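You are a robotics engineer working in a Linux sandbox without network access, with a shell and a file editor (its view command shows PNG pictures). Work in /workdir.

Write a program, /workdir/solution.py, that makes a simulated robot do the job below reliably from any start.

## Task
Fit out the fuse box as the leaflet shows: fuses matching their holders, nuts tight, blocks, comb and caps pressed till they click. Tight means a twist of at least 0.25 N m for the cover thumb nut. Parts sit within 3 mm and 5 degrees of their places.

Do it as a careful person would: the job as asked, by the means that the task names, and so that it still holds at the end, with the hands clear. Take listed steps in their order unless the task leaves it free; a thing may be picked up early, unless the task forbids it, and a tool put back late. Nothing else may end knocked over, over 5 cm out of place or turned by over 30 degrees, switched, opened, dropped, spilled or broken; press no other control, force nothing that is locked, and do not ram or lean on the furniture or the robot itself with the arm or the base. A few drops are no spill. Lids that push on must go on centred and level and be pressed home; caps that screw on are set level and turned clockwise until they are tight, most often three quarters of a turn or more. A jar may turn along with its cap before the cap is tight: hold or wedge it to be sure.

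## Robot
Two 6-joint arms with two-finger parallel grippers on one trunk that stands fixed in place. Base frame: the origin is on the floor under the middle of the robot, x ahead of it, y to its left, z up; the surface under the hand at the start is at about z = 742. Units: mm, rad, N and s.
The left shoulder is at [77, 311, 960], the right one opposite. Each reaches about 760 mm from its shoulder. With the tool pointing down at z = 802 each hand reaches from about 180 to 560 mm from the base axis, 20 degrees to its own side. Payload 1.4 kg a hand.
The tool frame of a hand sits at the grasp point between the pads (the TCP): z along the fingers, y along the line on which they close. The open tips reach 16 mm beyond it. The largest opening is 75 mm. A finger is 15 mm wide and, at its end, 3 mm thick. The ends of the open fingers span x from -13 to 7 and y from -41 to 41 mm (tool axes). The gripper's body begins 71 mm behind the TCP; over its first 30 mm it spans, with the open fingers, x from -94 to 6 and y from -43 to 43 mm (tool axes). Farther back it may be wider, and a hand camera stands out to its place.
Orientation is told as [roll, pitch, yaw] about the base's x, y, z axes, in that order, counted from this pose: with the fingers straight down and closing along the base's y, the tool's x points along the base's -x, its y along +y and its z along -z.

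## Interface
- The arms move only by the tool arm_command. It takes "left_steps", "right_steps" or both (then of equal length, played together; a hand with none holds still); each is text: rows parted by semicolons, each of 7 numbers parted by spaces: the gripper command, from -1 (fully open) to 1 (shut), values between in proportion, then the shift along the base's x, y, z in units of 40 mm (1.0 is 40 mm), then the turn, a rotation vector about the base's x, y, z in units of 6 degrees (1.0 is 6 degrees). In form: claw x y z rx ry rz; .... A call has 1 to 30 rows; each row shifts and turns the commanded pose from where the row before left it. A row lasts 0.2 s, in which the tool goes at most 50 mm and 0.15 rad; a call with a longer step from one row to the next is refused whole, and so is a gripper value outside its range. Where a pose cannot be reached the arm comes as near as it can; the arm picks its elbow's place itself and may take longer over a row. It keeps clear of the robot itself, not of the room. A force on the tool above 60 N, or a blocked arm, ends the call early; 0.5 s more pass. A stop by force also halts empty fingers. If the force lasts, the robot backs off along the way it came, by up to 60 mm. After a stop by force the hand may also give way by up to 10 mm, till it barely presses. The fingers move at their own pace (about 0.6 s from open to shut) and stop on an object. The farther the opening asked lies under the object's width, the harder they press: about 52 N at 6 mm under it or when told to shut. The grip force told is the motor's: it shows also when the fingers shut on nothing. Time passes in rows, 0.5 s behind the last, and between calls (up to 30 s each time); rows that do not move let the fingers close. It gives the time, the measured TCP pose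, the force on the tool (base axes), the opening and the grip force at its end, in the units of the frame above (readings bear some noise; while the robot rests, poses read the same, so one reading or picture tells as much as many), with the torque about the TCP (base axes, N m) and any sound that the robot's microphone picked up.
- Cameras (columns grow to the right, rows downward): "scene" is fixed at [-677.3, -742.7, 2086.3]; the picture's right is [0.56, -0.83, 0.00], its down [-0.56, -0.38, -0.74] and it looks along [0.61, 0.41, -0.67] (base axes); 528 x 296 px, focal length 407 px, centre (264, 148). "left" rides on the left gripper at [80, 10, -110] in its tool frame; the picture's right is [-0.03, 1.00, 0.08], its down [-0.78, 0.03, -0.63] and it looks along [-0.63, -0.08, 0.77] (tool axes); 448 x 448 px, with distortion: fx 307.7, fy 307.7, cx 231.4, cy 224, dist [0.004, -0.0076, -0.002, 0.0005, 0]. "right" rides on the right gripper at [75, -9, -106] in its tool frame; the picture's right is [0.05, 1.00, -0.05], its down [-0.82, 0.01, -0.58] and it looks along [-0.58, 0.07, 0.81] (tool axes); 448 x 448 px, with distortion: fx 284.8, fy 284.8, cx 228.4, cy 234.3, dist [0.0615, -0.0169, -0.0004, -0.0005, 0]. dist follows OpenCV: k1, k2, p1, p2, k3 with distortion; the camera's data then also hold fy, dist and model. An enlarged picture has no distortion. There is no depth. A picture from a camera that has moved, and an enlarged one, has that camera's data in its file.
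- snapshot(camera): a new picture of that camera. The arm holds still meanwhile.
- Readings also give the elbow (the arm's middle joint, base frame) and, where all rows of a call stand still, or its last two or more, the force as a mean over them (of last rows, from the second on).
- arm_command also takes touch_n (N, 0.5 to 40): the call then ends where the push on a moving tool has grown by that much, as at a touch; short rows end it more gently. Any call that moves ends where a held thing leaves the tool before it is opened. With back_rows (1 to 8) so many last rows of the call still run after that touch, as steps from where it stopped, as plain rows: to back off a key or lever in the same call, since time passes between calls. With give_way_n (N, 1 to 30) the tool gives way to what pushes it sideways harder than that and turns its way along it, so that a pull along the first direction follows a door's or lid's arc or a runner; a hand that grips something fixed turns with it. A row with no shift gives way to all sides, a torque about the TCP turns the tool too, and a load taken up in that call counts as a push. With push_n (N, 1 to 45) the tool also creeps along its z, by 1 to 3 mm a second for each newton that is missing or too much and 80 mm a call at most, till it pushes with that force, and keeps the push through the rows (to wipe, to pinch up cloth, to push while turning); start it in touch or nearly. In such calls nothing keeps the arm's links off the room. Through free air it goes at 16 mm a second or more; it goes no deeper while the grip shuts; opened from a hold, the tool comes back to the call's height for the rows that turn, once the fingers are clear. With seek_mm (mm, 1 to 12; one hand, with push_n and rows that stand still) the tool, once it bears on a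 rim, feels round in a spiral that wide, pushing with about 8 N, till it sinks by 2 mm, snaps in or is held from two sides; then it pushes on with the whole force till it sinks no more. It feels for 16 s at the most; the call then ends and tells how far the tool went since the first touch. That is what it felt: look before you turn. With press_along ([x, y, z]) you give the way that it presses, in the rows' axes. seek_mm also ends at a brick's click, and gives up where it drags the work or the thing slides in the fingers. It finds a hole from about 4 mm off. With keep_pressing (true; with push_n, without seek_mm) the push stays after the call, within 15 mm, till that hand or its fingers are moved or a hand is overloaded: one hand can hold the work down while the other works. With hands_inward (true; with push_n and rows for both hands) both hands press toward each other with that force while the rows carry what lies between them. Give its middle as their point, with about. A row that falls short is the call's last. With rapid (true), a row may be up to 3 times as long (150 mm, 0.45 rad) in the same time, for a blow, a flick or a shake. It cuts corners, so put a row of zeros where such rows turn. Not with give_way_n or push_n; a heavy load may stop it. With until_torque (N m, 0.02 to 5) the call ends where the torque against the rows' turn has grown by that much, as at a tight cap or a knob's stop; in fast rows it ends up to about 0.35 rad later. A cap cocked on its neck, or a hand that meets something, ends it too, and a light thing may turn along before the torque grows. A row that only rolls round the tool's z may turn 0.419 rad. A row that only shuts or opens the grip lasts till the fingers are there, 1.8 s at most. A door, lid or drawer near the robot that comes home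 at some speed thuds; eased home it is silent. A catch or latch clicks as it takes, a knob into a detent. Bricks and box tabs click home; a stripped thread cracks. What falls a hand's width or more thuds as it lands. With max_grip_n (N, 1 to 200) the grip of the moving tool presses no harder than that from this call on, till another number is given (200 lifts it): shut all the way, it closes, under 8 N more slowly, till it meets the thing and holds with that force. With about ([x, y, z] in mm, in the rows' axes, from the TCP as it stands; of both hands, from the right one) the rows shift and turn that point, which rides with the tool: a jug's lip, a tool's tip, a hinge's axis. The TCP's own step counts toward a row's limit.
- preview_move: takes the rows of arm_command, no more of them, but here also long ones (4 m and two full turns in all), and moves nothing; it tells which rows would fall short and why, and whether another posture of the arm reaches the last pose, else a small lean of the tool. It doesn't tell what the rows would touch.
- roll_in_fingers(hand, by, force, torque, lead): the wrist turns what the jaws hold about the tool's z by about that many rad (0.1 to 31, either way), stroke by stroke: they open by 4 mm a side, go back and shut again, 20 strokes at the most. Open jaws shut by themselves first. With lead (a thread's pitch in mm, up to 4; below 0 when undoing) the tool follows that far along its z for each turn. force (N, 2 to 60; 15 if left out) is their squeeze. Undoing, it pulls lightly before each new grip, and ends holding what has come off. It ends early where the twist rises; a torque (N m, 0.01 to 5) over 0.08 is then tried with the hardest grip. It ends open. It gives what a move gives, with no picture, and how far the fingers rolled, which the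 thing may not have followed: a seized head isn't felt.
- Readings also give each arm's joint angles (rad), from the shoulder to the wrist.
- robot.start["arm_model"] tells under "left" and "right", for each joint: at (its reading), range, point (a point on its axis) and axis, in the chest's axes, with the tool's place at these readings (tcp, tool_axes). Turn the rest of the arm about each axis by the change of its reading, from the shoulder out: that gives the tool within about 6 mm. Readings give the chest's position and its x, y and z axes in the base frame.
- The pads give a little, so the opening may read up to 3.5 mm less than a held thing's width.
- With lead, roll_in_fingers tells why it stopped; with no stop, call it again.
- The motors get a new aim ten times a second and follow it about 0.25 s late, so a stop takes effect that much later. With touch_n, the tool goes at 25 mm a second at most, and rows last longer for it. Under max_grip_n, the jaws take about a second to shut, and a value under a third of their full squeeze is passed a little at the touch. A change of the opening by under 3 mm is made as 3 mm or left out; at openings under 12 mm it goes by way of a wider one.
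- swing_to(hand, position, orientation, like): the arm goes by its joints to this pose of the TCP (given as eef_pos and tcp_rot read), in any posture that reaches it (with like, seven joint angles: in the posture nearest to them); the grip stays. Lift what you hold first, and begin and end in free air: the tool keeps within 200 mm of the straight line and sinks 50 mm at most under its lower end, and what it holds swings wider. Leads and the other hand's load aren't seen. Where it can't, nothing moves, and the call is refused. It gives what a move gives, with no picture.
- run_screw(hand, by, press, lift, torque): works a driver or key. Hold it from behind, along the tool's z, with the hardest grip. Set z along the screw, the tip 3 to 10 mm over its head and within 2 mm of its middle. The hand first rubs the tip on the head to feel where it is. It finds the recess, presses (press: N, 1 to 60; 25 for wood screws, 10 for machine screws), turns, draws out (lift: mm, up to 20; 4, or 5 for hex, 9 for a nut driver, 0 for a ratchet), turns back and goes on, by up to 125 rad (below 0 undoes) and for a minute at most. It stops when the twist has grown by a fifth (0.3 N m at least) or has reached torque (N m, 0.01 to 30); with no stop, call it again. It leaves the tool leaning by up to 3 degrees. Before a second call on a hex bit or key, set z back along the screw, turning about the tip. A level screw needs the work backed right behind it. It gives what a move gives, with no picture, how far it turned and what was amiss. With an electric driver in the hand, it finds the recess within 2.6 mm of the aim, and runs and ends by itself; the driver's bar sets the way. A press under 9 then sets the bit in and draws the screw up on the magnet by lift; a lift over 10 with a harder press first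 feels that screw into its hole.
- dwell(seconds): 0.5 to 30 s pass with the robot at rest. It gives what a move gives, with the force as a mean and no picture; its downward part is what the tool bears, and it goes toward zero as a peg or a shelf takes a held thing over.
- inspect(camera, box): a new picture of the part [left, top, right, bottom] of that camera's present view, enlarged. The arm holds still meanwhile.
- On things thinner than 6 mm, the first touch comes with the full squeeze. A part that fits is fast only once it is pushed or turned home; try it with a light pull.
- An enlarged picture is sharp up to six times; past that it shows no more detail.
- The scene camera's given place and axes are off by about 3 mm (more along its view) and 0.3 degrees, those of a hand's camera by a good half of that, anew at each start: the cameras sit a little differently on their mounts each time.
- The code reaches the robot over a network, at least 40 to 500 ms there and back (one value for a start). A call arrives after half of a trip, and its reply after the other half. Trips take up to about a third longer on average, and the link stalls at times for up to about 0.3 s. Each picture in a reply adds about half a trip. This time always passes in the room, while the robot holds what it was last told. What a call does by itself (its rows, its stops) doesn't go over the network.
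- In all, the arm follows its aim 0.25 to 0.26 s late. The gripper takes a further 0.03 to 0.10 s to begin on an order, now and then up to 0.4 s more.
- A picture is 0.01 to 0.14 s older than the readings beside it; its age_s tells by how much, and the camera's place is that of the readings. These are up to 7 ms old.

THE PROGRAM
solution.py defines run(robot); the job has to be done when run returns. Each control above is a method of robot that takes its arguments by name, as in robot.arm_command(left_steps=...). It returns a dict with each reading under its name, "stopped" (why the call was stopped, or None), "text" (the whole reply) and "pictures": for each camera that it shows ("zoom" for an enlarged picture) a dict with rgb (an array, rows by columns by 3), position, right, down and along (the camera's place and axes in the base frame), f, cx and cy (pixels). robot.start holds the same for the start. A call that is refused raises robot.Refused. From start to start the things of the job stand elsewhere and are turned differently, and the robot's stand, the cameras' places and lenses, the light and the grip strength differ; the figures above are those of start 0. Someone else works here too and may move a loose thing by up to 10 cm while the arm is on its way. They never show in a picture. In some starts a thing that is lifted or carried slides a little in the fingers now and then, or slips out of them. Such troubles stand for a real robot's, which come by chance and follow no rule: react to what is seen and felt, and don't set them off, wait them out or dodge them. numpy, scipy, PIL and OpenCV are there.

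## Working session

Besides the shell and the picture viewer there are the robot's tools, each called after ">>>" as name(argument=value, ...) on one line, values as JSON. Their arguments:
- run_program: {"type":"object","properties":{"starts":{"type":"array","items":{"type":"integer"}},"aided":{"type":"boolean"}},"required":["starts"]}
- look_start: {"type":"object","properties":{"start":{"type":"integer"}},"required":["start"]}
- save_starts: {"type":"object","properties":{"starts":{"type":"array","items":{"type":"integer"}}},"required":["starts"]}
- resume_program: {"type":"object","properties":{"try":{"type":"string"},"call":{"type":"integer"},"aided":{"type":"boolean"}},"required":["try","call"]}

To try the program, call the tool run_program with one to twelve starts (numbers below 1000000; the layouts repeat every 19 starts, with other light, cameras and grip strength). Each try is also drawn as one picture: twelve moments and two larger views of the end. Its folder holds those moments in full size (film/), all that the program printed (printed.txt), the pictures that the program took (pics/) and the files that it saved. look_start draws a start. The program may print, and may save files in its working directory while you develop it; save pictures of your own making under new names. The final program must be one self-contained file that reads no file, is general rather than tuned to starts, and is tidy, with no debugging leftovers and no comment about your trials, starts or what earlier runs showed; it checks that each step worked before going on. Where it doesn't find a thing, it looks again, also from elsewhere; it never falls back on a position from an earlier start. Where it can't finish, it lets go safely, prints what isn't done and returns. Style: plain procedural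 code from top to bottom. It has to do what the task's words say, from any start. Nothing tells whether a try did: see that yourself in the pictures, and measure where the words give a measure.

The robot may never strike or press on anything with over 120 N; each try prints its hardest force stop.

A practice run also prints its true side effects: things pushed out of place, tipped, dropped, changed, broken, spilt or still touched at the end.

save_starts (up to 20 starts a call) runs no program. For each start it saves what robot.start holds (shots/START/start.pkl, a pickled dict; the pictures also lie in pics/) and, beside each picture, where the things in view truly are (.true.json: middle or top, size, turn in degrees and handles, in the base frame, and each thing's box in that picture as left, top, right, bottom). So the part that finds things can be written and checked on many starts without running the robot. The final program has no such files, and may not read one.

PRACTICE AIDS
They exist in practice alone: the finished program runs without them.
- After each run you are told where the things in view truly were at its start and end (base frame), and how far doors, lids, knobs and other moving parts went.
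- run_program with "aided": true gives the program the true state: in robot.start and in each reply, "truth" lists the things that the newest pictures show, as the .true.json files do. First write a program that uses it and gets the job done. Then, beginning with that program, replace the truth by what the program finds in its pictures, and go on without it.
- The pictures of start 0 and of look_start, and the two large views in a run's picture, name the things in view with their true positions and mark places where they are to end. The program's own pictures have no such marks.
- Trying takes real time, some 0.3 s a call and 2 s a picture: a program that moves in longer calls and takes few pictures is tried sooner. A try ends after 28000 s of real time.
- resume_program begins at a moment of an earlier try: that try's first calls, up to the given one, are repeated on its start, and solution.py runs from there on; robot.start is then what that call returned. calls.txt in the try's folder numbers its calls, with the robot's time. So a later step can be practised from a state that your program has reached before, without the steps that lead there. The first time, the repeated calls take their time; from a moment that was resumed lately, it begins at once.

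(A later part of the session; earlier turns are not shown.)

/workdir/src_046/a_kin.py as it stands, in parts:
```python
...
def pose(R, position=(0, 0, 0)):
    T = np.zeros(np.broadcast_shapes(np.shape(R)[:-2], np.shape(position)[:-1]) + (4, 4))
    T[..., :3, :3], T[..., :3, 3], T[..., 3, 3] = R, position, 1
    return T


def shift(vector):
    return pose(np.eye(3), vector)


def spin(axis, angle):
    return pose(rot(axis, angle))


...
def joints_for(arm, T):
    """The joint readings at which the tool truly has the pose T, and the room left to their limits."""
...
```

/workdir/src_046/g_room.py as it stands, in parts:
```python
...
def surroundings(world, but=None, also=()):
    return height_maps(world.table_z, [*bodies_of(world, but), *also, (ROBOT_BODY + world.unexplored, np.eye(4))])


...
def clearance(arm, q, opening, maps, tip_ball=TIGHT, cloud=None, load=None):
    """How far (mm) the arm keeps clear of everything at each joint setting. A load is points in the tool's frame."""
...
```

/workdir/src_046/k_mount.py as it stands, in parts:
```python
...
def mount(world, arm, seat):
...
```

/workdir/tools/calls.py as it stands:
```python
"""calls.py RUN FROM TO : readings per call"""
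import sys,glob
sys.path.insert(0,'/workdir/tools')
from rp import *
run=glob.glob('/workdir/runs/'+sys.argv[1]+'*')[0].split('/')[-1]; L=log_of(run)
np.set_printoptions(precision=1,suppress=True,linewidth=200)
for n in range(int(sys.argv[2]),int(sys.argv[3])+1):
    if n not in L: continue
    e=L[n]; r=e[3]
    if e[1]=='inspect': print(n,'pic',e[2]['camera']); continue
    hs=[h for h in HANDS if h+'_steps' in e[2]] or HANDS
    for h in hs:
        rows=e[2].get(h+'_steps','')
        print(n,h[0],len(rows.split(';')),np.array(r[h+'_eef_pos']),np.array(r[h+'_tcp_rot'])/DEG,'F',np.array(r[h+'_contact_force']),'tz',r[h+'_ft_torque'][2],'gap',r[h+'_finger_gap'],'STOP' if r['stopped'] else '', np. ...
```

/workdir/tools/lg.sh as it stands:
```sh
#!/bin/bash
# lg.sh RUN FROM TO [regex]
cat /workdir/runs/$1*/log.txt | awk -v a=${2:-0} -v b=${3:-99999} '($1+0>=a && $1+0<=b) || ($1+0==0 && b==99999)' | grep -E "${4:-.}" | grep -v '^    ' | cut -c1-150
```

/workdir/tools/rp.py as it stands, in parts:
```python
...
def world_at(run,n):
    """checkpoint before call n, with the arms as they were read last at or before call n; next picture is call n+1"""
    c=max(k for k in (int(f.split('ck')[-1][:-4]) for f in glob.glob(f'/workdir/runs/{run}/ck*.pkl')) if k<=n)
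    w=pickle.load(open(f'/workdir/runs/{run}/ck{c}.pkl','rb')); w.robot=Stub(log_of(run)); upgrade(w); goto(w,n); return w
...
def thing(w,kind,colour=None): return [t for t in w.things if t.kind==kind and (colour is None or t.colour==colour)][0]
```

View /tmp/a.png

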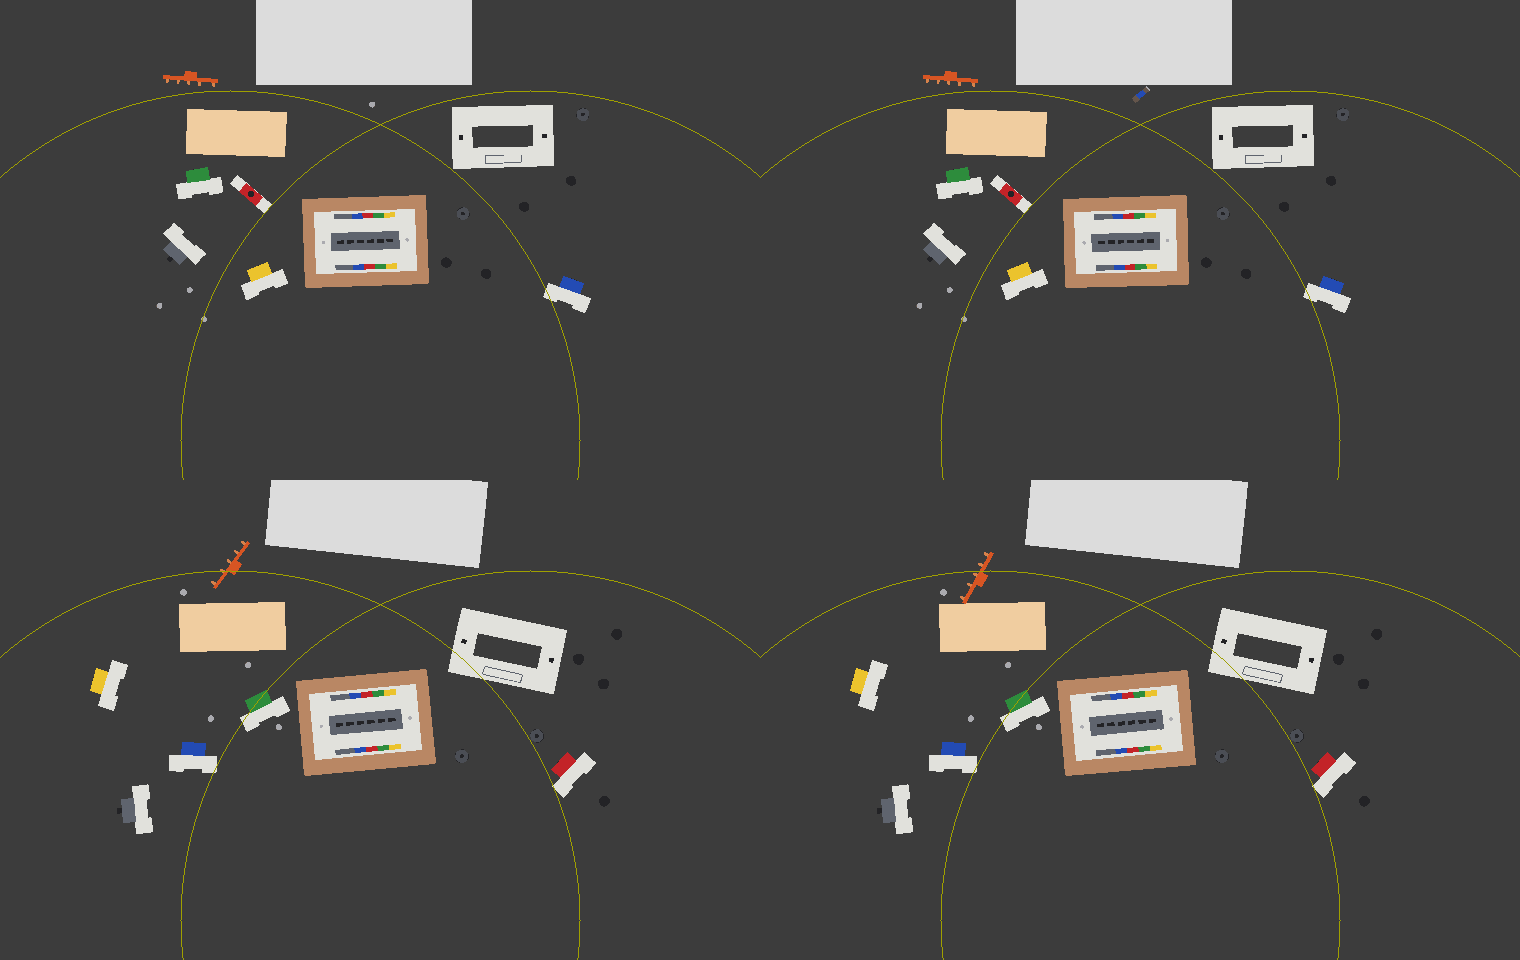

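```bash
cd /workdir && cat src/g_room.py; sed -n 60,184p src/a_kin.py; grep -n -A14 "^def finger_back\|^def gripper_shape" src/b_shapes.py
```

```text
# ---------------------------------------------------------------------------
# Room to move: height maps of all that stands about, against balls that cover a hand and its arm
# ---------------------------------------------------------------------------
MAP_CORNER, MAP_SIZE = np.array([-200, -1000]), np.array([1300, 2000])
TIGHT, EASY, HAND_BALL, ARM_BALL = 1, 4, 11, 45
ROBOT_BODY = [cuboid((-150, 179), 650, (0, 934), "black"), rod(0, 0, 90, (0, 2000), "black"),
              rod(60, 300, 60, (0, 1010), "black"), rod(60, -300, 60, (0, 1010), "black")]
UNEXPLORED = [cuboid((150, 1100), 900, (0, 860), "black"), cuboid((700, 1100), 900, (0, 1050), "black")]
TUCKED, FOLDED = np.array([[0.0, 1.4, 1.3], [-0.7, 2.0, 1.4]])


def height_maps(floor, bodies):
    """For each size of ball: the least height of its centre, in tenths of a mm, over each square mm."""
    slabs = []
    for solids, T in bodies:
        for s in solids:
            corners = apply(T, s.corners)
            low, high = corners[:, 2].min(), corners[:, 2].max()
            if s.paint == "paper":
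                foot, ridge = corners[corners[:, 2] < low + 50], corners[corners[:, 2] > high - 50]
                slabs += [(low + (t + 0.02) * (high - low), (foot[:, None] * (1 - t) + ridge * t).reshape(-1, 3))
                          for t in np.arange(0, 1, 0.02)]
            else:
                slabs.append((high, corners))
    maps = {radius: np.full(MAP_SIZE[::-1], 10 * (floor + (TIGHT if radius == EASY else radius)), np.int16)
            for radius in (TIGHT, EASY, HAND_BALL, ARM_BALL)}
    for top, corners in sorted(slabs, key=lambda slab: slab[0]):
        outline = cv2.convexHull((16 * (corners[:, :2] - MAP_CORNER)).astype(np.int32))
        for radius, heights in maps.items():
            level = int(10 * (top + (TIGHT if radius == EASY else radius)))
            cv2.fillConvexPoly(heights, outline, level, shift=4)
            cv2.polylines(heights, [outline], True, level, max(2 * radius - 2, 1), shift=4)
    return maps


def surroundings(world, but=None, also=()):
    return height_maps(world.table_z, [*bodies_of(world, but), *also, (ROBOT_BODY + world.unexplored, np.eye(4))])


def headroom(heights, centres):
    at = (centres[..., :2] - MAP_CORNER + 0.5).astype(int).clip(0, MAP_SIZE - 1)
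    return (centres[..., 2] - 0.1 * heights[at[..., 1], at[..., 0]]).min(-1)


def spaced(low, high, step):
    return np.linspace(low, high, math.ceil(length(np.atleast_1d(np.subtract(high, low))) / step) + 1)


def finger_back(z):
    """How far a finger reaches along the tool's -x at this level; it tapers to its end."""
    return np.interp(z, (-55, -25, 0, 16), (-92, -50, -25, -5))


@functools.lru_cache(None)
def gripper_balls(opening):
    """Points on the ends of the fingers, and the centres of larger balls for the rest of the gripper."""
    def fingers(levels, inset, step):
        return [(x, side * (opening / 2 + y), z) for z in levels for side in (-1, 1)
                for x in spaced(finger_back(z) + inset, 6.5 - inset, step)
                for y in (inset, np.interp(z, (-45, -15, 16), (23, 8.5, 3)) - inset)]

    body = list(itertools.product(spaced(-88, 0, 18), spaced(-37, 37, 19), (-77, -97)))
    return np.array(fingers((16, 12, 7, 1, -6, -14), 0, 7)), np.array(fingers((-25, -39, -53, -66), 6, 17) + body)


def hand_balls(arm, opening):
    tips, body = gripper_balls(round(opening))
    camera = apply(arm.mount, list(itertools.product((-8, 8), (-8, 8), (-18, -2))))
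    return tips, np.concatenate([body, camera, spaced(camera.mean(0), (0, 0, -125), 15)])


def arm_balls(arm, q):
    T, points, axes = arm_chain(arm.hand, q)
    elbow, hinge, wrist = np.moveaxis(points[..., 2:5, :], -2, 0)
    return np.stack([*np.linspace(elbow, hinge, 7), (hinge + wrist) / 2, wrist, wrist + 72 * axes[..., 4, :],
                     apply(T, (-44, 0, -130))], -2)


def arm_cloud(arm):
    """An arm as a searchable cloud of balls of the hand's size."""
    shell = (ARM_BALL - HAND_BALL) * unit(list(itertools.product((-1, 0, 1), repeat=3)))
    hand = apply(tool_pose(arm), np.concatenate(hand_balls(arm, arm.gap)))
    shoulder, elbow = arm_chain(arm.hand, arm.q)[1][1:3]
    balls = np.concatenate([spaced(shoulder, elbow, 30), arm_balls(arm, arm.q)])
    return cKDTree(np.concatenate([hand, elbow + 2.3 * shell, (balls[:, None] + shell).reshape(-1, 3)]))


def outline_points(thing, step=10):
    return np.concatenate([spaced(edge[0], edge[1], step) for s in solids_of(thing) for edge in s.edges[:40]])


def load_of(arm):
    return apply(inverse(arm.grasp), outline_points(arm.held)) if arm.held else None


def clearance(arm, q, opening, maps, tip_ball=TIGHT, cloud=None, load=None):
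    """How far (mm) the arm keeps clear of everything at each joint setting. A load is points in the tool's frame."""
    T = true_tool(arm.hand, arm.errors, q)
    tips, body = hand_balls(arm, opening)
    tips = tips if load is None else np.concatenate([tips, load])
    room = np.full(q.shape[:-1], 100.0)
    for centres, radius in ((apply(T, tips), tip_ball), (apply(T, body), HAND_BALL), (arm_balls(arm, q), ARM_BALL)):
        room = np.minimum(room, headroom(maps[radius], centres))
        if cloud:
            room = np.minimum(room, cloud.query(centres, distance_upper_bound=radius + 45)[0].min(-1) - radius - HAND_BALL)
    return room


def way_to(arm, goal, maps, cloud, detours=0):
    """The stops of a short and clear way to a joint setting, with the arm drawn up and in as far as needed; or None."""
    load, chance = load_of(arm), np.random.default_rng(0)

    def drawn_in(q, share, stray):
        q = np.concatenate([q[:1], FOLDED if share > 1 else q[1:4] + share * (TUCKED - q[1:4]), q[4:]])
        return np.clip(q + chance.normal(0, stray, 6), JOINT_LOW + 0.02, JOINT_HIGH - 0.02)

    def narrowest(stops):
        path = np.concatenate([spaced(a, b, 0.03) for a, b in zip([arm.q] + stops, stops)])
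        room = clearance(arm, path, max(arm.gap, arm.opening), maps, HAND_BALL, cloud, load)
        return (room - np.linspace(min(room[0] - 3, 20), min(room[-1] - 3, 20), len(room))).min()

    best = (-12, None)
    for stray, shares in itertools.product([0] + [0.3] * detours, sorted(itertools.product((0, 0.2, 0.5, 1, 2), repeat=2), key=sum)):
        if best[0] < (-4 if stray else 0):
            stops = [drawn_in(q, share, stray) for q, share in zip((arm.q, goal), shares) if share or stray] + [goal]
            best = max(best, (narrowest(stops), stops), key=lambda way: way[0])
    return best[1]


def travel(world, arm, goal):
    stops = way_to(arm, goal, surroundings(world, arm.held), arm_cloud(other_arm(world, arm)), 10)
    if stops is None:
        raise Trouble(f"the {arm.hand} arm has no clear way")
    arm.bias = 0.0
    play(world, arm, stops, 0.7 if arm.held else 1.0, 2)


def park(world, arm):
    """Take the arm out of the way. Hanging free there, it also shows whether a stop has left its command elsewhere than noted."""
    goal = np.array([1.2 * SIDE[arm.hand], *TUCKED, 0, 0])
    if length(arm.q - goal) > 0.1:
        travel(world, arm, goal)
    if length(difference(*arm_chain(arm.hand, np.array([arm.q, arm.command]))[0]) / np.repeat([1.7 * DEG, 8], 3)) > 1:
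        log(None, 'RESYNC', arm.hand, difference(*arm_chain(arm.hand, np.array([arm.q, arm.command]))[0]) / np.repeat([DEG, 1], 3))
        arm.command = arm.q


def strain(room):
    """A cost that grows as the joints come near their limits."""
    return np.where(room > 0.02, 0.03 / np.maximum(room, 0.02), np.inf)


def in_sight(eye, points, bodies):
    """Which of these points the bodies leave in sight of an eye."""
    depth = cast(points - eye, [(solids, shift(-eye) @ T) for solids, T in bodies])[0]
    return depth > 1 - 2 / length(points - eye)


def viewpoint(world, arm, points, dislike, distance, but=None, roll=None, elbow=None):
    """Joints at which the hand's camera sees these points beyond its fingers, from about this distance.

    Dislike gives a cost for each direction from the points to the camera."""
    other, centre = other_arm(world, arm), points.mean(0)
    grid = np.array([(around, down, twist, distance * factor) for down in np.arange(0, 81, 10) * DEG
                     for around in np.linspace(0, 2 * math.pi, int(1 + 24 * math.sin(down)), endpoint=False)
                     for twist in np.arange(0, 360, 24) * DEG for factor in (1, 1.25, 1.6)])
    cameras = shift(centre) @ spin(EZ, grid[:, 0]) @ spin(EY, math.pi + grid[:, 1]) @ spin(EZ, grid[:, 2])
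    cameras = cameras @ shift(-grid[:, 3:] * EZ) @ spin(EX, -0.32)
    q, room = joints_for(arm, cameras @ inverse(arm.mount))
    eyes = cameras[:, :3, 3]
    cost = dislike(unit(eyes - centre)) + grid[:, 3] / distance + strain(room - 0.05)
    cost += 0.05 * length(q - arm.q) if roll is None else 0.6 * np.abs(q[:, 5] - roll)
    cost += 0 if elbow is None else 8 * np.abs(q[:, 2] - elbow)
    maps, cloud, bodies = surroundings(world), arm_cloud(other), bodies_of(world, but) + [hand_body(other)]
    least, best = np.inf, None
    for batch in np.array_split(np.argsort(cost), 40):
        if cost[batch[0]] < least:
            for k in batch[clearance(arm, q[batch], FULL_OPENING, maps, HAND_BALL, cloud) > 25]:
                total = cost[k] + (cost[k] < least and 3 * (1 - in_sight(eyes[k], points, bodies).mean()))
                if total < least and way_to(arm, q[k], maps, cloud):
                    least, best = total, q[k]
    if best is None:
        raise Trouble(f"the {arm.hand} camera has no place to look from")
    return best


def look_from(world, arm, points, direction, distance, but=None, **posture):
    """With the other arm out of the way, bring the camera to look at these points from about this direction."""
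    park(world, other_arm(world, arm))
    arm.opening = FULL_OPENING
    travel(world, arm, viewpoint(world, arm, np.array(points), lambda d: 2 * length(d - unit(direction)), distance, but, **posture))
    return (R @ np.asarray(v, float)[..., None])[..., 0]


def inverse(T):
    R = T[..., :3, :3].swapaxes(-1, -2)
    return pose(R, -times(R, T[..., :3, 3]))


def apply(T, points):
    """One point, or a list of points, carried by each pose."""
    points = np.asarray(points, float)
    if points.ndim == 1:
        return T[..., :3, :3] @ points + T[..., :3, 3]
    return points @ T[..., :3, :3].swapaxes(-1, -2) + T[..., None, :3, 3]


def nudged(T, step):
    return T @ pose(rot(step[..., :3]), step[..., 3:])


def difference(A, B):
    """The turn and the shift that lead from pose A to pose B, in A's frame."""
    D = inverse(A) @ B
    return np.concatenate([rotvec(D[..., :3, :3]), D[..., :3, 3]], -1)


# ---------------------------------------------------------------------------
# Arm kinematics. Joints: azimuth, shoulder, elbow, wrist pitch, wrist yaw, roll
# ---------------------------------------------------------------------------
SIDE = {"left": 1.0, "right": -1.0}
TOOL_DOWN = np.diag([-1.0, 1.0, -1.0])
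SHOULDER_OUT, UPPER_ARM, FOREARM, ELBOW_BEND, WRIST_LINK = 20.0, 264.0, 252.2, 0.2402, 73.9
WRIST_IN_TOOL = np.array([-44.0, 0.0, -166.4])
JOINT_LOW = np.array([-2.5, -1.535, 0.24, -1.535, -1.535, -2.059])
JOINT_HIGH = np.array([2.5, 2.059, 3.054, 1.535, 1.535, 2.059])
JOINT_USUAL = np.array([0.0, 0.6, 1.6, 1.0, 0.0, 0.0])
JOINT_LAG = np.array([0.0024, 0.0047, 0.004, 0.0022, 0.003, 0.003])
JOINT_STIFFNESS = np.array([80.0, 80.0, 80.0, 10.0, 10.0, 10.0])

# How far the true arm may differ from its readings: the joints' offsets, gains, give under weight and play,
# a turn and a shift of the whole arm, and the seat of the camera on the hand.
ERROR_SPREAD = np.concatenate([
    np.array([0.5, 0.5, 0.5, 2.5, 2.5, 2.5]) * DEG, np.full(6, 0.4 * DEG),
    np.array([0.01, 0.05, 0.05, 0.5, 0.5, 0.5]) * DEG, np.full(6, 0.1 * DEG),
    np.repeat([1.0 * DEG, 12.0], 3), np.repeat([0.2 * DEG, 1.8], 3)])


def arm_base(hand):
    return np.array([60.0, 300.0 * SIDE[hand], 960.1])


def read_pose(reply, hand):
    turn = Rotation.from_euler("xyz", reply[hand + "_tcp_rot"]).as_matrix()
    return pose(turn @ TOOL_DOWN, reply[hand + "_eef_pos"])


def arm_chain(hand, q):
    """The tool's pose, and a point and the axis of each joint."""
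    heading = rot(EZ, q[..., 0])
    out, across = heading[..., 0], heading[..., 1]
    points = [arm_base(hand) + 0 * out, arm_base(hand) + SHOULDER_OUT * out]
    pitch = np.cumsum(q[..., 1:4], -1) - (0, ELBOW_BEND, 0)
    for k, link in enumerate((UPPER_ARM, FOREARM, WRIST_LINK)):
        points.append(points[-1] + link * (np.sin(pitch[..., k, None]) * out + np.cos(pitch[..., k, None]) * EZ))
    wrist = heading @ rot(EY, pitch[..., 2] - math.pi)
    R = wrist @ rot(EX, q[..., 4]) @ rot(EZ, q[..., 5]) @ TOOL_DOWN
    axes = np.stack([heading[..., 2], across, across, across, wrist[..., 0], -R[..., 2]], -2)
    return pose(R, points[-1] - R @ WRIST_IN_TOOL), np.stack(points + points[-1:], -2), axes


def arm_joints(hand, T):
    """The joints for a tool pose, and the room left to their limits (rad; below 0: out of reach)."""
    R, p = T[..., :3, :3], T[..., :3, 3]
    wrist = p + R @ WRIST_IN_TOOL - arm_base(hand)
    azimuth = np.arctan2(wrist[..., 1], wrist[..., 0])
    c, s = np.cos(azimuth), np.sin(azimuth)
    z_out = R[..., 0, 2] * c + R[..., 1, 2] * s
    yaw = np.arcsin(np.clip(R[..., 1, 2] * c - R[..., 0, 2] * s, -1, 1))
    pitch = np.arctan2(z_out, R[..., 2, 2]) % (2 * math.pi)
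    r = np.hypot(wrist[..., 0], wrist[..., 1]) - SHOULDER_OUT - WRIST_LINK * np.sin(pitch)
    h = wrist[..., 2] - WRIST_LINK * np.cos(pitch)
    cosine = (r * r + h * h - UPPER_ARM ** 2 - FOREARM ** 2) / (2 * UPPER_ARM * FOREARM)
    bend = np.arccos(np.clip(cosine, -1, 1))
    lift = np.arctan2(r, h) - np.arctan2(FOREARM * np.sin(bend), UPPER_ARM + FOREARM * np.cos(bend))
    hinge = np.stack([-np.cos(pitch) * c, -np.cos(pitch) * s, np.sin(pitch)], -1)
    roll = np.arctan2(-(R[..., :, 1] * hinge).sum(-1), -(R[..., :, 0] * hinge).sum(-1))
    elbow = bend + ELBOW_BEND
    q = np.stack([azimuth, lift, elbow, pitch - lift - elbow, yaw, roll], -1)
    room = np.minimum(q - JOINT_LOW, JOINT_HIGH - q)
    room[..., 2] = np.where(cosine > 1, 1 - cosine, np.minimum(room[..., 2], 2 * (1 - cosine)))
    return q, room.min(-1)


def weight_torques(T, points, axes):
    """Roughly what the arm's own weight puts on each joint (N m)."""
    centres = np.stack([points[..., 1:3, :].mean(-2), points[..., 2:4, :].mean(-2),
                        points[..., 4, :] + 50 * axes[..., 4, :], apply(T, (-44, 0, -160)), apply(T, (-40, 0, -90))], -2)
    borne = np.triu(np.ones((6, 6)))[:, 1:] * (1.3, 1.0, 0.46, 0.35, 0.7)
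    levers = borne @ centres - borne.sum(1)[:, None] * points
    return 9.81e-3 * (np.cross(levers, -EZ) * axes).sum(-1)


def joint_errors(hand, errors, q):
    """How far the joints truly are from the readings q. The whole arm's turn and shift fade as it stretches out."""
    offset, gain, give, play, whole, _ = np.split(errors, 6, -1)
    T, points, axes = arm_chain(hand, q)
    jacobian = np.concatenate([axes, np.cross(axes, arm_base(hand) - points)], -1).swapaxes(-1, -2)
    change = times(np.linalg.inv(jacobian + 1e-7 * np.eye(6)), whole)
    change /= np.maximum(np.abs(change).max(-1, keepdims=True) / 0.15, 1)
    torques = weight_torques(T, points, axes)
    return change + offset + gain * (q - JOINT_USUAL) + give * torques + play * np.tanh(torques / 0.03)


def true_tool(hand, errors, q):
    return arm_chain(hand, q + joint_errors(hand, errors, q))[0]


def joints_for(arm, T):
    """The joint readings at which the tool truly has the pose T, and the room left to their limits."""
    true = arm_joints(arm.hand, T)[0]
    q = true - arm.errors[:6]
    for _ in range(3):
        q = true - joint_errors(arm.hand, arm.errors, np.maximum(q, JOINT_LOW + 0.01))
    bend = np.minimum(q, true)[..., 2] - ELBOW_BEND
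    return q, np.where(bend > 0, np.minimum(np.minimum(q - JOINT_LOW, JOINT_HIGH - q).min(-1), bend ** 2), -0.01)
146:def gripper_shape(gap):
147-    """What the gripper hides from its own camera, with a margin."""
148-    solids = [cuboid((-94, 8), 65, (-100, -60), "black", 0)]
149-    for s in (-1, 1):
150-        cuts = [[(x, s * (gap / 2 + y), z) for x in (back, 9) for y in (-2, thick)]
151-                for z, back, thick in ((19, -8, 5), (-12, -37, 11), (-45, -80, 25), (-70, -92, 25))]
152-        solids += [solid(cuts[0] + cuts[1], "black", 0), solid(cuts[1] + cuts[2] + cuts[3], "black", 0)]
153-    return solids
```

```bash
cd /workdir && cat > /tmp/t9.py <<'E'
import sys; sys.path[:0]=['/workdir/tools']
from rp import *
for run,n in (('046_start309',354),('045_start290',345),('044_start271',309)):
  w=world_at(run,n); t=thing(w,'fuse','blue'); maps=surroundings(w,t); c=t.T[:3,3]
  print(run,c.round(),w.table_z, w.arms[0].mount[:3,3].round(), w.arms[1].mount[:3,3].round())
  for arm in w.arms:
   for h,pad in ((33,10),(34,13)):
    out=[]
    for tilt in (0,5,10,15,20,25,30):
        g=np.array(list(itertools.product(range(-70,71,3),np.arange(35,85,1),(-1,1))))
        # closing axis tilted by `tilt` from level
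        lean=g[:,1]*DEG; roll=np.arcsin(np.clip(math.sin(tilt*DEG)/np.sin(lean),-1,1))*g[:,2]
        T=shift(c+h*EZ)@spin(EZ,g[:,0]*DEG)@spin(EY,-lean)@pose(TOOL_DOWN)@spin(EZ,roll)@shift(-pad*EZ)
        q,room=joints_for(arm,T); ok=(room>0.0)&(clearance(arm,q,25,maps)>=0)
        k=np.where(ok,q[:,2],-1).argmax()
        out.append(f'{tilt}: q2 {q[k,2]:.2f} lean {g[k,1]} hd {g[k,0]}' if ok.any() else f'{tilt}: -')
    print(' ',arm.hand,h,pad,' | '.join(out))
E
python3 /tmp/t9.py
```

```text
046_start309 [731.  16. 739.] 738.5538285545771 [  86.   13. -113.] [  86.  -14. -109.]
  left 33 10 0: - | 5: - | 10: q2 0.52 lean 60 hd -28 | 15: q2 0.61 lean 61 hd -28 | 20: q2 0.68 lean 62 hd -31 | 25: q2 0.77 lean 64 hd -31 | 30: q2 0.82 lean 65 hd -31
  left 34 13 0: q2 0.58 lean 60 hd -22 | 5: q2 0.58 lean 60 hd -25 | 10: q2 0.65 lean 61 hd -28 | 15: q2 0.71 lean 62 hd -28 | 20: q2 0.76 lean 63 hd -31 | 25: q2 0.81 lean 64 hd -31 | 30: q2 0.88 lean 66 hd -31
  right 33 10 0: - | 5: - | 10: - | 15: - | 20: - | 25: q2 0.42 lean 63 hd 32 | 30: q2 0.61 lean 65 hd 35
  right 34 13 0: - | 5: - | 10: - | 15: - | 20: q2 0.51 lean 63 hd 32 | 25: q2 0.60 lean 64 hd 32 | 30: q2 0.70 lean 66 hd 35
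045_start290 [731.  16. 738.] 738.4830236380349 [  82.    9. -108.] [  86.   -6. -108.]
  left 33 10 0: q2 0.50 lean 60 hd -22 | 5: q2 0.51 lean 60 hd -25 | 10: q2 0.52 lean 60 hd -19 | 15: q2 0.61 lean 61 hd -28 | 20: q2 0.68 lean 62 hd -31 | 25: q2 0.77 lean 64 hd -31 | 30: q2 0.82 lean 65 hd -31
  left 34 13 0: q2 0.57 lean 60 hd -22 | 5: q2 0.64 lean 61 hd -25 | 10: q2 0.65 lean 61 hd -28 | 15: q2 0.71 lean 62 hd -28 | 20: q2 0.76 lean 63 hd -31 | 25: q2 0.81 lean 64 hd -31 | 30: q2 0.88 lean 66 hd -31
  right 33 10 0: - | 5: - | 10: - | 15: - | 20: - | 25: - | 30: q2 0.50 lean 63 hd 35
  right 34 13 0: - | 5: - | 10: - | 15: - | 20: - | 25: q2 0.54 lean 63 hd 32 | 30: q2 0.63 lean 64 hd 35
044_start271 [722.  20. 741.] 740.5254819418735 [  84.   13. -110.] [  84.   -6. -107.]
  left 33 10 0: q2 0.45 lean 59 hd -22 | 5: q2 0.46 lean 59 hd -25 | 10: q2 0.55 lean 60 hd -25 | 15: q2 0.63 lean 61 hd -28 | 20: q2 0.69 lean 62 hd -28 | 25: q2 0.79 lean 64 hd -31 | 30: q2 0.86 lean 66 hd -31
  left 34 13 0: q2 0.60 lean 60 hd -22 | 5: q2 0.60 lean 60 hd -19 | 10: q2 0.67 lean 61 hd -25 | 15: q2 0.72 lean 62 hd -28 | 20: q2 0.78 lean 63 hd -28 | 25: q2 0.85 lean 65 hd -28 | 30: q2 0.89 lean 66 hd -31
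  right 33 10 0: - | 5: - | 10: - | 15: - | 20: - | 25: q2 0.45 lean 62 hd 35 | 30: q2 0.61 lean 64 hd 35
  right 34 13 0: - | 5: - | 10: - | 15: q2 0.36 lean 61 hd 32 | 20: q2 0.50 lean 62 hd 32 | 25: q2 0.59 lean 63 hd 35 | 30: q2 0.70 lean 65 hd 35
```

```bash
cd /workdir && for d in runs/04[1-6]*_start*; do n=${d##*start}; L=$((n%19)); if [ $L = 13 -o $L = 14 -o $L = 17 ]; then echo "== $d L$L"; grep -E "comb (LEG|DRAG|closed)" $d/log.txt | head -7 | cut -c1-110; fi; done; grep -E "TROU" runs/046_start3{04,11,12,17}/log.txt | cut -c1-220
```

```text
== runs/043_start245 L17
346 comb LEG left inf table 56.4 24 [761 200] 
346 comb DRAG [-40 20.0 0.0] left [0.7 -0.3 -0.6] [17.5 -8.8 4.6] 
364 comb LEG left 4.9 table 45.0 5.6 [716 218] 
376 comb closed 4.8 5.6 [-0.1 0.2 0.0 1.2 0.1 0.4] 
1118 comb LEG left 5.9 hand 25.0 5.6 [273 -262] 
1129 comb closed 4.8 5.6 [0.4 -0.2 0.1 0.3 -0.9 1.3] 
1147 comb closed 8.7 9.0 [-0.1 0.1 0.2 -0.0 0.6 0.3] 
== runs/044_start279 L13
269 comb LEG left 9.1 table 46.0 8 [754 338] 
279 comb closed 4.6 8 [1.0 -0.7 -0.3 -3.0 -3.2 1.1] 
700 comb LEG right 4.8 hand 40.0 5.8 [270 257] 
714 comb closed 5.0 5.8 [0.0 -0.1 -0.1 0.0 -0.3 1.2] 
730 comb closed 8.9 9.4 [-0.0 -0.0 -0.1 0.3 0.8 0.5] 
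== runs/044_start280 L14
217 comb LEG left 7.7 table 46.9 7 [766 323] 
232 comb closed 4.8 7 [-0.1 -0.4 -0.2 0.2 -0.3 0.9] 
678 comb LEG left 8.9 table 10.0 6.0 [376 448] 
687 comb closed 4.8 6.0 [-0.0 0.1 -0.1 -1.6 -0.2 0.5] 
701 comb LEG right 5.8 hand 45.0 6.0 [380 298] 
706 comb LEG right 5.9 hand 45.0 6.0 [379 309] 
719 comb closed 4.8 6.0 [-0.0 -0.1 0.2 -0.9 -0.1 0.2] 
== runs/045_start298 L13
264 comb LEG left 9.1 table 51.1 9 [752 338] 
275 comb closed .00 9 [0.5 -0.7 -0.0 -7.5 -3.7 0.2] 
286 comb LEG left 13.6 table 42.1 8 [753 339] 
297 comb LEG left inf table 56.4 25 [778 308] 
297 comb DRAG [-40 20.0 0.0] left [0.8 -0.2 -0.6] [16.9 -8.5 7.7] 
316 comb LEG left 4.9 table 45.0 5.7 [735 329] 
326 comb closed 4.5 5.7 [-0.1 0.1 -0.0 -0.3 0.5 -0.1] 
== runs/045_start302 L17
350 comb LEG left inf table 56.4 24 [759 198] 
350 comb DRAG [-40 40 0.0] left [0.8 -0.0 -0.6] [16.5 -16.5 2.9] 
371 comb LEG left 5.0 table 45.0 5.5 [718 239] 
381 comb closed 4.7 5.5 [0.0 -0.3 -0.1 -2.1 -0.1 1.0] 
778 comb LEG left 6.1 hand 45.0 5.5 [711 237] 
791 comb closed 4.7 5.5 [0.0 -0.2 -0.2 0.7 -0.1 1.5] 
805 comb closed 8.6 9.0 [-0.0 -0.0 0.1 -0.0 -0.6 0.5] 
== runs/046_start317 L13
274 comb LEG left 12.1 table 42.1 8 [752 340] 
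274 comb DRAG [-20.0 0.0 0.0] left [0.7 -0.2 -0.6] [31 0.0 -0.2] 
303 comb LEG left 8.0 table 46.0 8 [740 340] 
303 comb DRAG [-20.0 40 0.0] left [0.6 -0.2 -0.8] [14.3 -28.5 -0.3] 
329 comb LEG left 7.1 table 42.3 7 [724 377] 
343 comb closed 4.8 7 [-0.1 0.0 0.0 0.7 -0.4 0.3] 
776 comb LEG right 5.6 hand 5.0 5.7 [301 -294] 
== runs/046_start318 L14
217 comb LEG left 7.5 table 46.9 7 [757 337] 
217 comb DRAG [-40 0.0 0.0] left [0.7 0.2 -0.6] [35 0.0 1.8] 
239 comb LEG left 5.4 table 45.0 5.9 [713 343] 
252 comb closed 5.2 5.9 [0.1 -0.0 0.1 1.2 -0.7 0.4] 
661 comb LEG left 8.1 hand 10.0 5.9 [420 521] 
679 comb closed 5.2 5.9 [-0.1 0.0 0.5 0.2 1.0 1.8] 
698 comb closed 9.2 9.6 [-0.1 0.0 0.3 -0.1 -0.9 -0.5] 
runs/046_start304/log.txt:323  TROUBLE the fingers closed to 0.0 mm, not on the comb @ make_room deliver pick_up close_on 
runs/046_start304/log.txt:501  TROUBLE stopped in row 4 (right hand): the held thing left the tool; the commanded pose is now the measured one @ fit_part deliver mount come_over travel play 
runs/046_start311/log.txt:246  TROUBLE the fingers closed to 0.0 mm, not on the comb @ make_room deliver pick_up close_on 
runs/046_start312/log.txt:526  TROUBLE stopped in row 4 (left hand): the held thing left the tool; the commanded pose is now the measured one @ fit_part deliver pick_up withdraw steer play 
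runs/046_start317/log.txt:519  TROUBLE stopped in row 3 (left hand): the force on the tool passed its limit at 60 N (the readings are from after the stop); the commanded pose is now the measured one @ fit_part deliver mo
```

```bash
cd /workdir && tools/lg.sh 046_start317 485 560 | cut -c1-170; grep TROU runs/046_start317/log.txt | cut -c150-400; python3 tools/calls.py 046_start317 512 521 | cut -c1-150; tools/lg.sh 046_start304 305 350 comb; tools/lg.sh 046_start311 230 275 comb
```

```text
488 bhold measure .78 [-0.1 -0.9 0.6 1.0] .71 [-0.1 0.0 -0.1 0.2 -0.1 -0.2] #53
494 bhold measure .76 .77 [-0.0 -0.2 -0.5 -0.0] [0.2 -0.4 -1.7 0.3] .71 [0.0 -0.4 0.1 0.1 0.0 0.3] #54
494 bhold off [0.1 -0.5 0.3 3.9 0.2 28.9] (1, 1.9) T? 
502 bhold measure .72 .78 [-0.2 -0.3 0.1 0.4] [0.0 -0.1 0.0 0.3] .77 [0.1 0.5 -0.0 -0.5 0.1 -0.1] #55
502 bhold off [-0.3 0.4 -0.1 -0.5 0.9 19.9] (4, 0.4) T? 
507 bhold peck [0.0 0.0 0.0] (5, 0.6) T? 
508  step [-0.3 -0.7 18.8] 17.5 
509  step [0.2 -0.6 14.7] 13.1 
510  step [-0.4 -0.0 9.4] 8.7 
511  step [1.8 -0.9 5.4] 4.4 
512  step [-0.2 -0.4 4.3] .00 
513 bhold lowered [0.6 -0.6 3.7] [2.6 -2.2 6.2] 
515  press 10 [0.5 -0.9 -1.1] [-0.6 -0.0 8.5] 42.3 
516  press 18 [0.9 -1.2 -2.7] [-2.6 1.1 15.1] 42.3 
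517  press 26 [1.1 -1.6 -4.3] [-0.9 0.5 23.4] 42.3 
518  >> heard: snap stopped in row 3 (left hand): the force on the tool passed its limit at 60 N (the readings are from after the stop); the commanded
519  TROUBLE stopped in row 3 (left hand): the force on the tool passed its limit at 60 N (the readings are from after the stop); the commanded pose i
530 box found .79 [-0.3 0.9 0.4 -0.1] #56
531 bhold DONE T? 
531 rhold LEG left 2.1 table .00 42.8 [412 505] 
535 rhold examine .98 [412 505 754] [0.1 0.4 -0.6] .93 flat #57
546 rhold closed 42.3 42.8 [-0.0 0.2 0.1 0.3 -0.6 1.3] 
548 rhold in hand .91 [-0.4 0.3 0.0 0.2 0.4 0.4] #58
552 rhold in hand .85 [-0.1 -0.3 -0.0 0.1 -0.1 -0.2] #59
560 rhold examine .96 [401 471 754] [0.6 0.6 -0.0] .90 flat #60
is now the measured one @ fit_part deliver mount press bear_down steer play 
512 l 2 [461.4  77.4 827.1] [  0.1  -0.3 -95.5] F [ 1.8 -3.   2.2] tz 0.1 gap 42.3  
513 l 3 [461.1  76.6 826.5] [  0.1  -0.3 -95.5] F [ 2.9 -3.   5. ] tz -0.02 gap 42.3  
514 r 25 [ 173.6 -592.6 1088.5] [  0.  -25.2 -68.4] F [-0.5  1.9 -2.6] tz 0.02 gap 75.0  
515 l 5 [460.1  76.3 825.3] [  0.   -0.6 -95.5] F [-1.8  0.7  7.6] tz -0.07 gap 42.3  
516 l 5 [459.7  75.8 823.7] [ -0.2  -0.6 -95.6] F [-1.7  1.7 14.6] tz -0.04 gap 42.3  
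517 l 5 [459.3  75.6 822.1] [ -0.1  -0.7 -95.6] F [-1.9  1.4 23.5] tz -0.04 gap 42.3  
518 l 5 [460.9  75.4 822. ] [  0.3  -0.2 -95.8] F [ 3.2 -2.   3.5] tz 0.03 gap 42.3 STOP 
519 l 1 [461.1  75.  822. ] [  0.3  -0.3 -95.7] F [ 1.5 -0.5  1.1] tz 0.05 gap 42.3  
519 r 1 [ 173.8 -592.5 1088.5] [  0.  -25.3 -68.3] F [1.2 0.1 0.2] tz -0.03 gap 75.0  
520 l 1 [461.1  75.  822. ] [  0.3  -0.3 -95.7] F [ 2.5 -1.4  2.1] tz 0.06 gap 42.3  
520 r 1 [ 173.8 -592.5 1088.5] [  0.  -25.3 -68.3] F [-0.2  0.7  0.7] tz -0.03 gap 75.0  
521 l 1 [461.1  75.  822. ] [  0.3  -0.3 -95.7] F [ 2.3 -1.6  1.8] tz 0.03 gap 42.3  
521 r 1 [ 173.8 -592.5 1088.5] [  0.  -25.3 -68.3] F [1.4 0.1 0.8] tz -0.02 gap 75.0  
309 comb LEG left 13.0 table 38.3 8 [704 248] 
313 comb examine .70 [704 248 748] [1.2 2.8 -0.7] .49 flat #36
318 comb again .51 .72 [0.5 -0.8 1.8] #37
323 comb closed .00 8 [0.7 -0.3 -0.2 -2.5 -4.0 -3.4] 
323  TROUBLE the fingers closed to 0.0 mm, not on the comb @ make_room deliver pick_up close_on 
334 comb LEG left 11.8 table 46.1 8 [706 250] 
338 comb examine .72 [706 250 750] [9.1 -2.4 -2.0] .30 flat #39
338 comb ends .69 .14 
338 comb LEG left inf table 56.4 26 [715 248] 
338 comb DRAG [0.0 -120 0.0] left [0.5 0.1 -0.9] [0.0 51 -0.9] 
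236 comb LEG left 9.7 table 51.1 8 [714 164] 
241 comb examine .74 [714 164 741] [1.4 2.2 -1.0] .50 flat #23
244 comb again .82 .68 [0.7 -0.5 -0.9] #24
246 comb closed .00 8 [0.6 -0.3 -0.6 -1.0 -3.5 -0.5] 
246  TROUBLE the fingers closed to 0.0 mm, not on the comb @ make_room deliver pick_up close_on 
257 comb LEG left inf table 56.8 24 [716 166] 
257 comb DRAG [-40 20.0 0.0] left [0.6 0.0 -0.8] [23.4 -11.7 0.8] 
```

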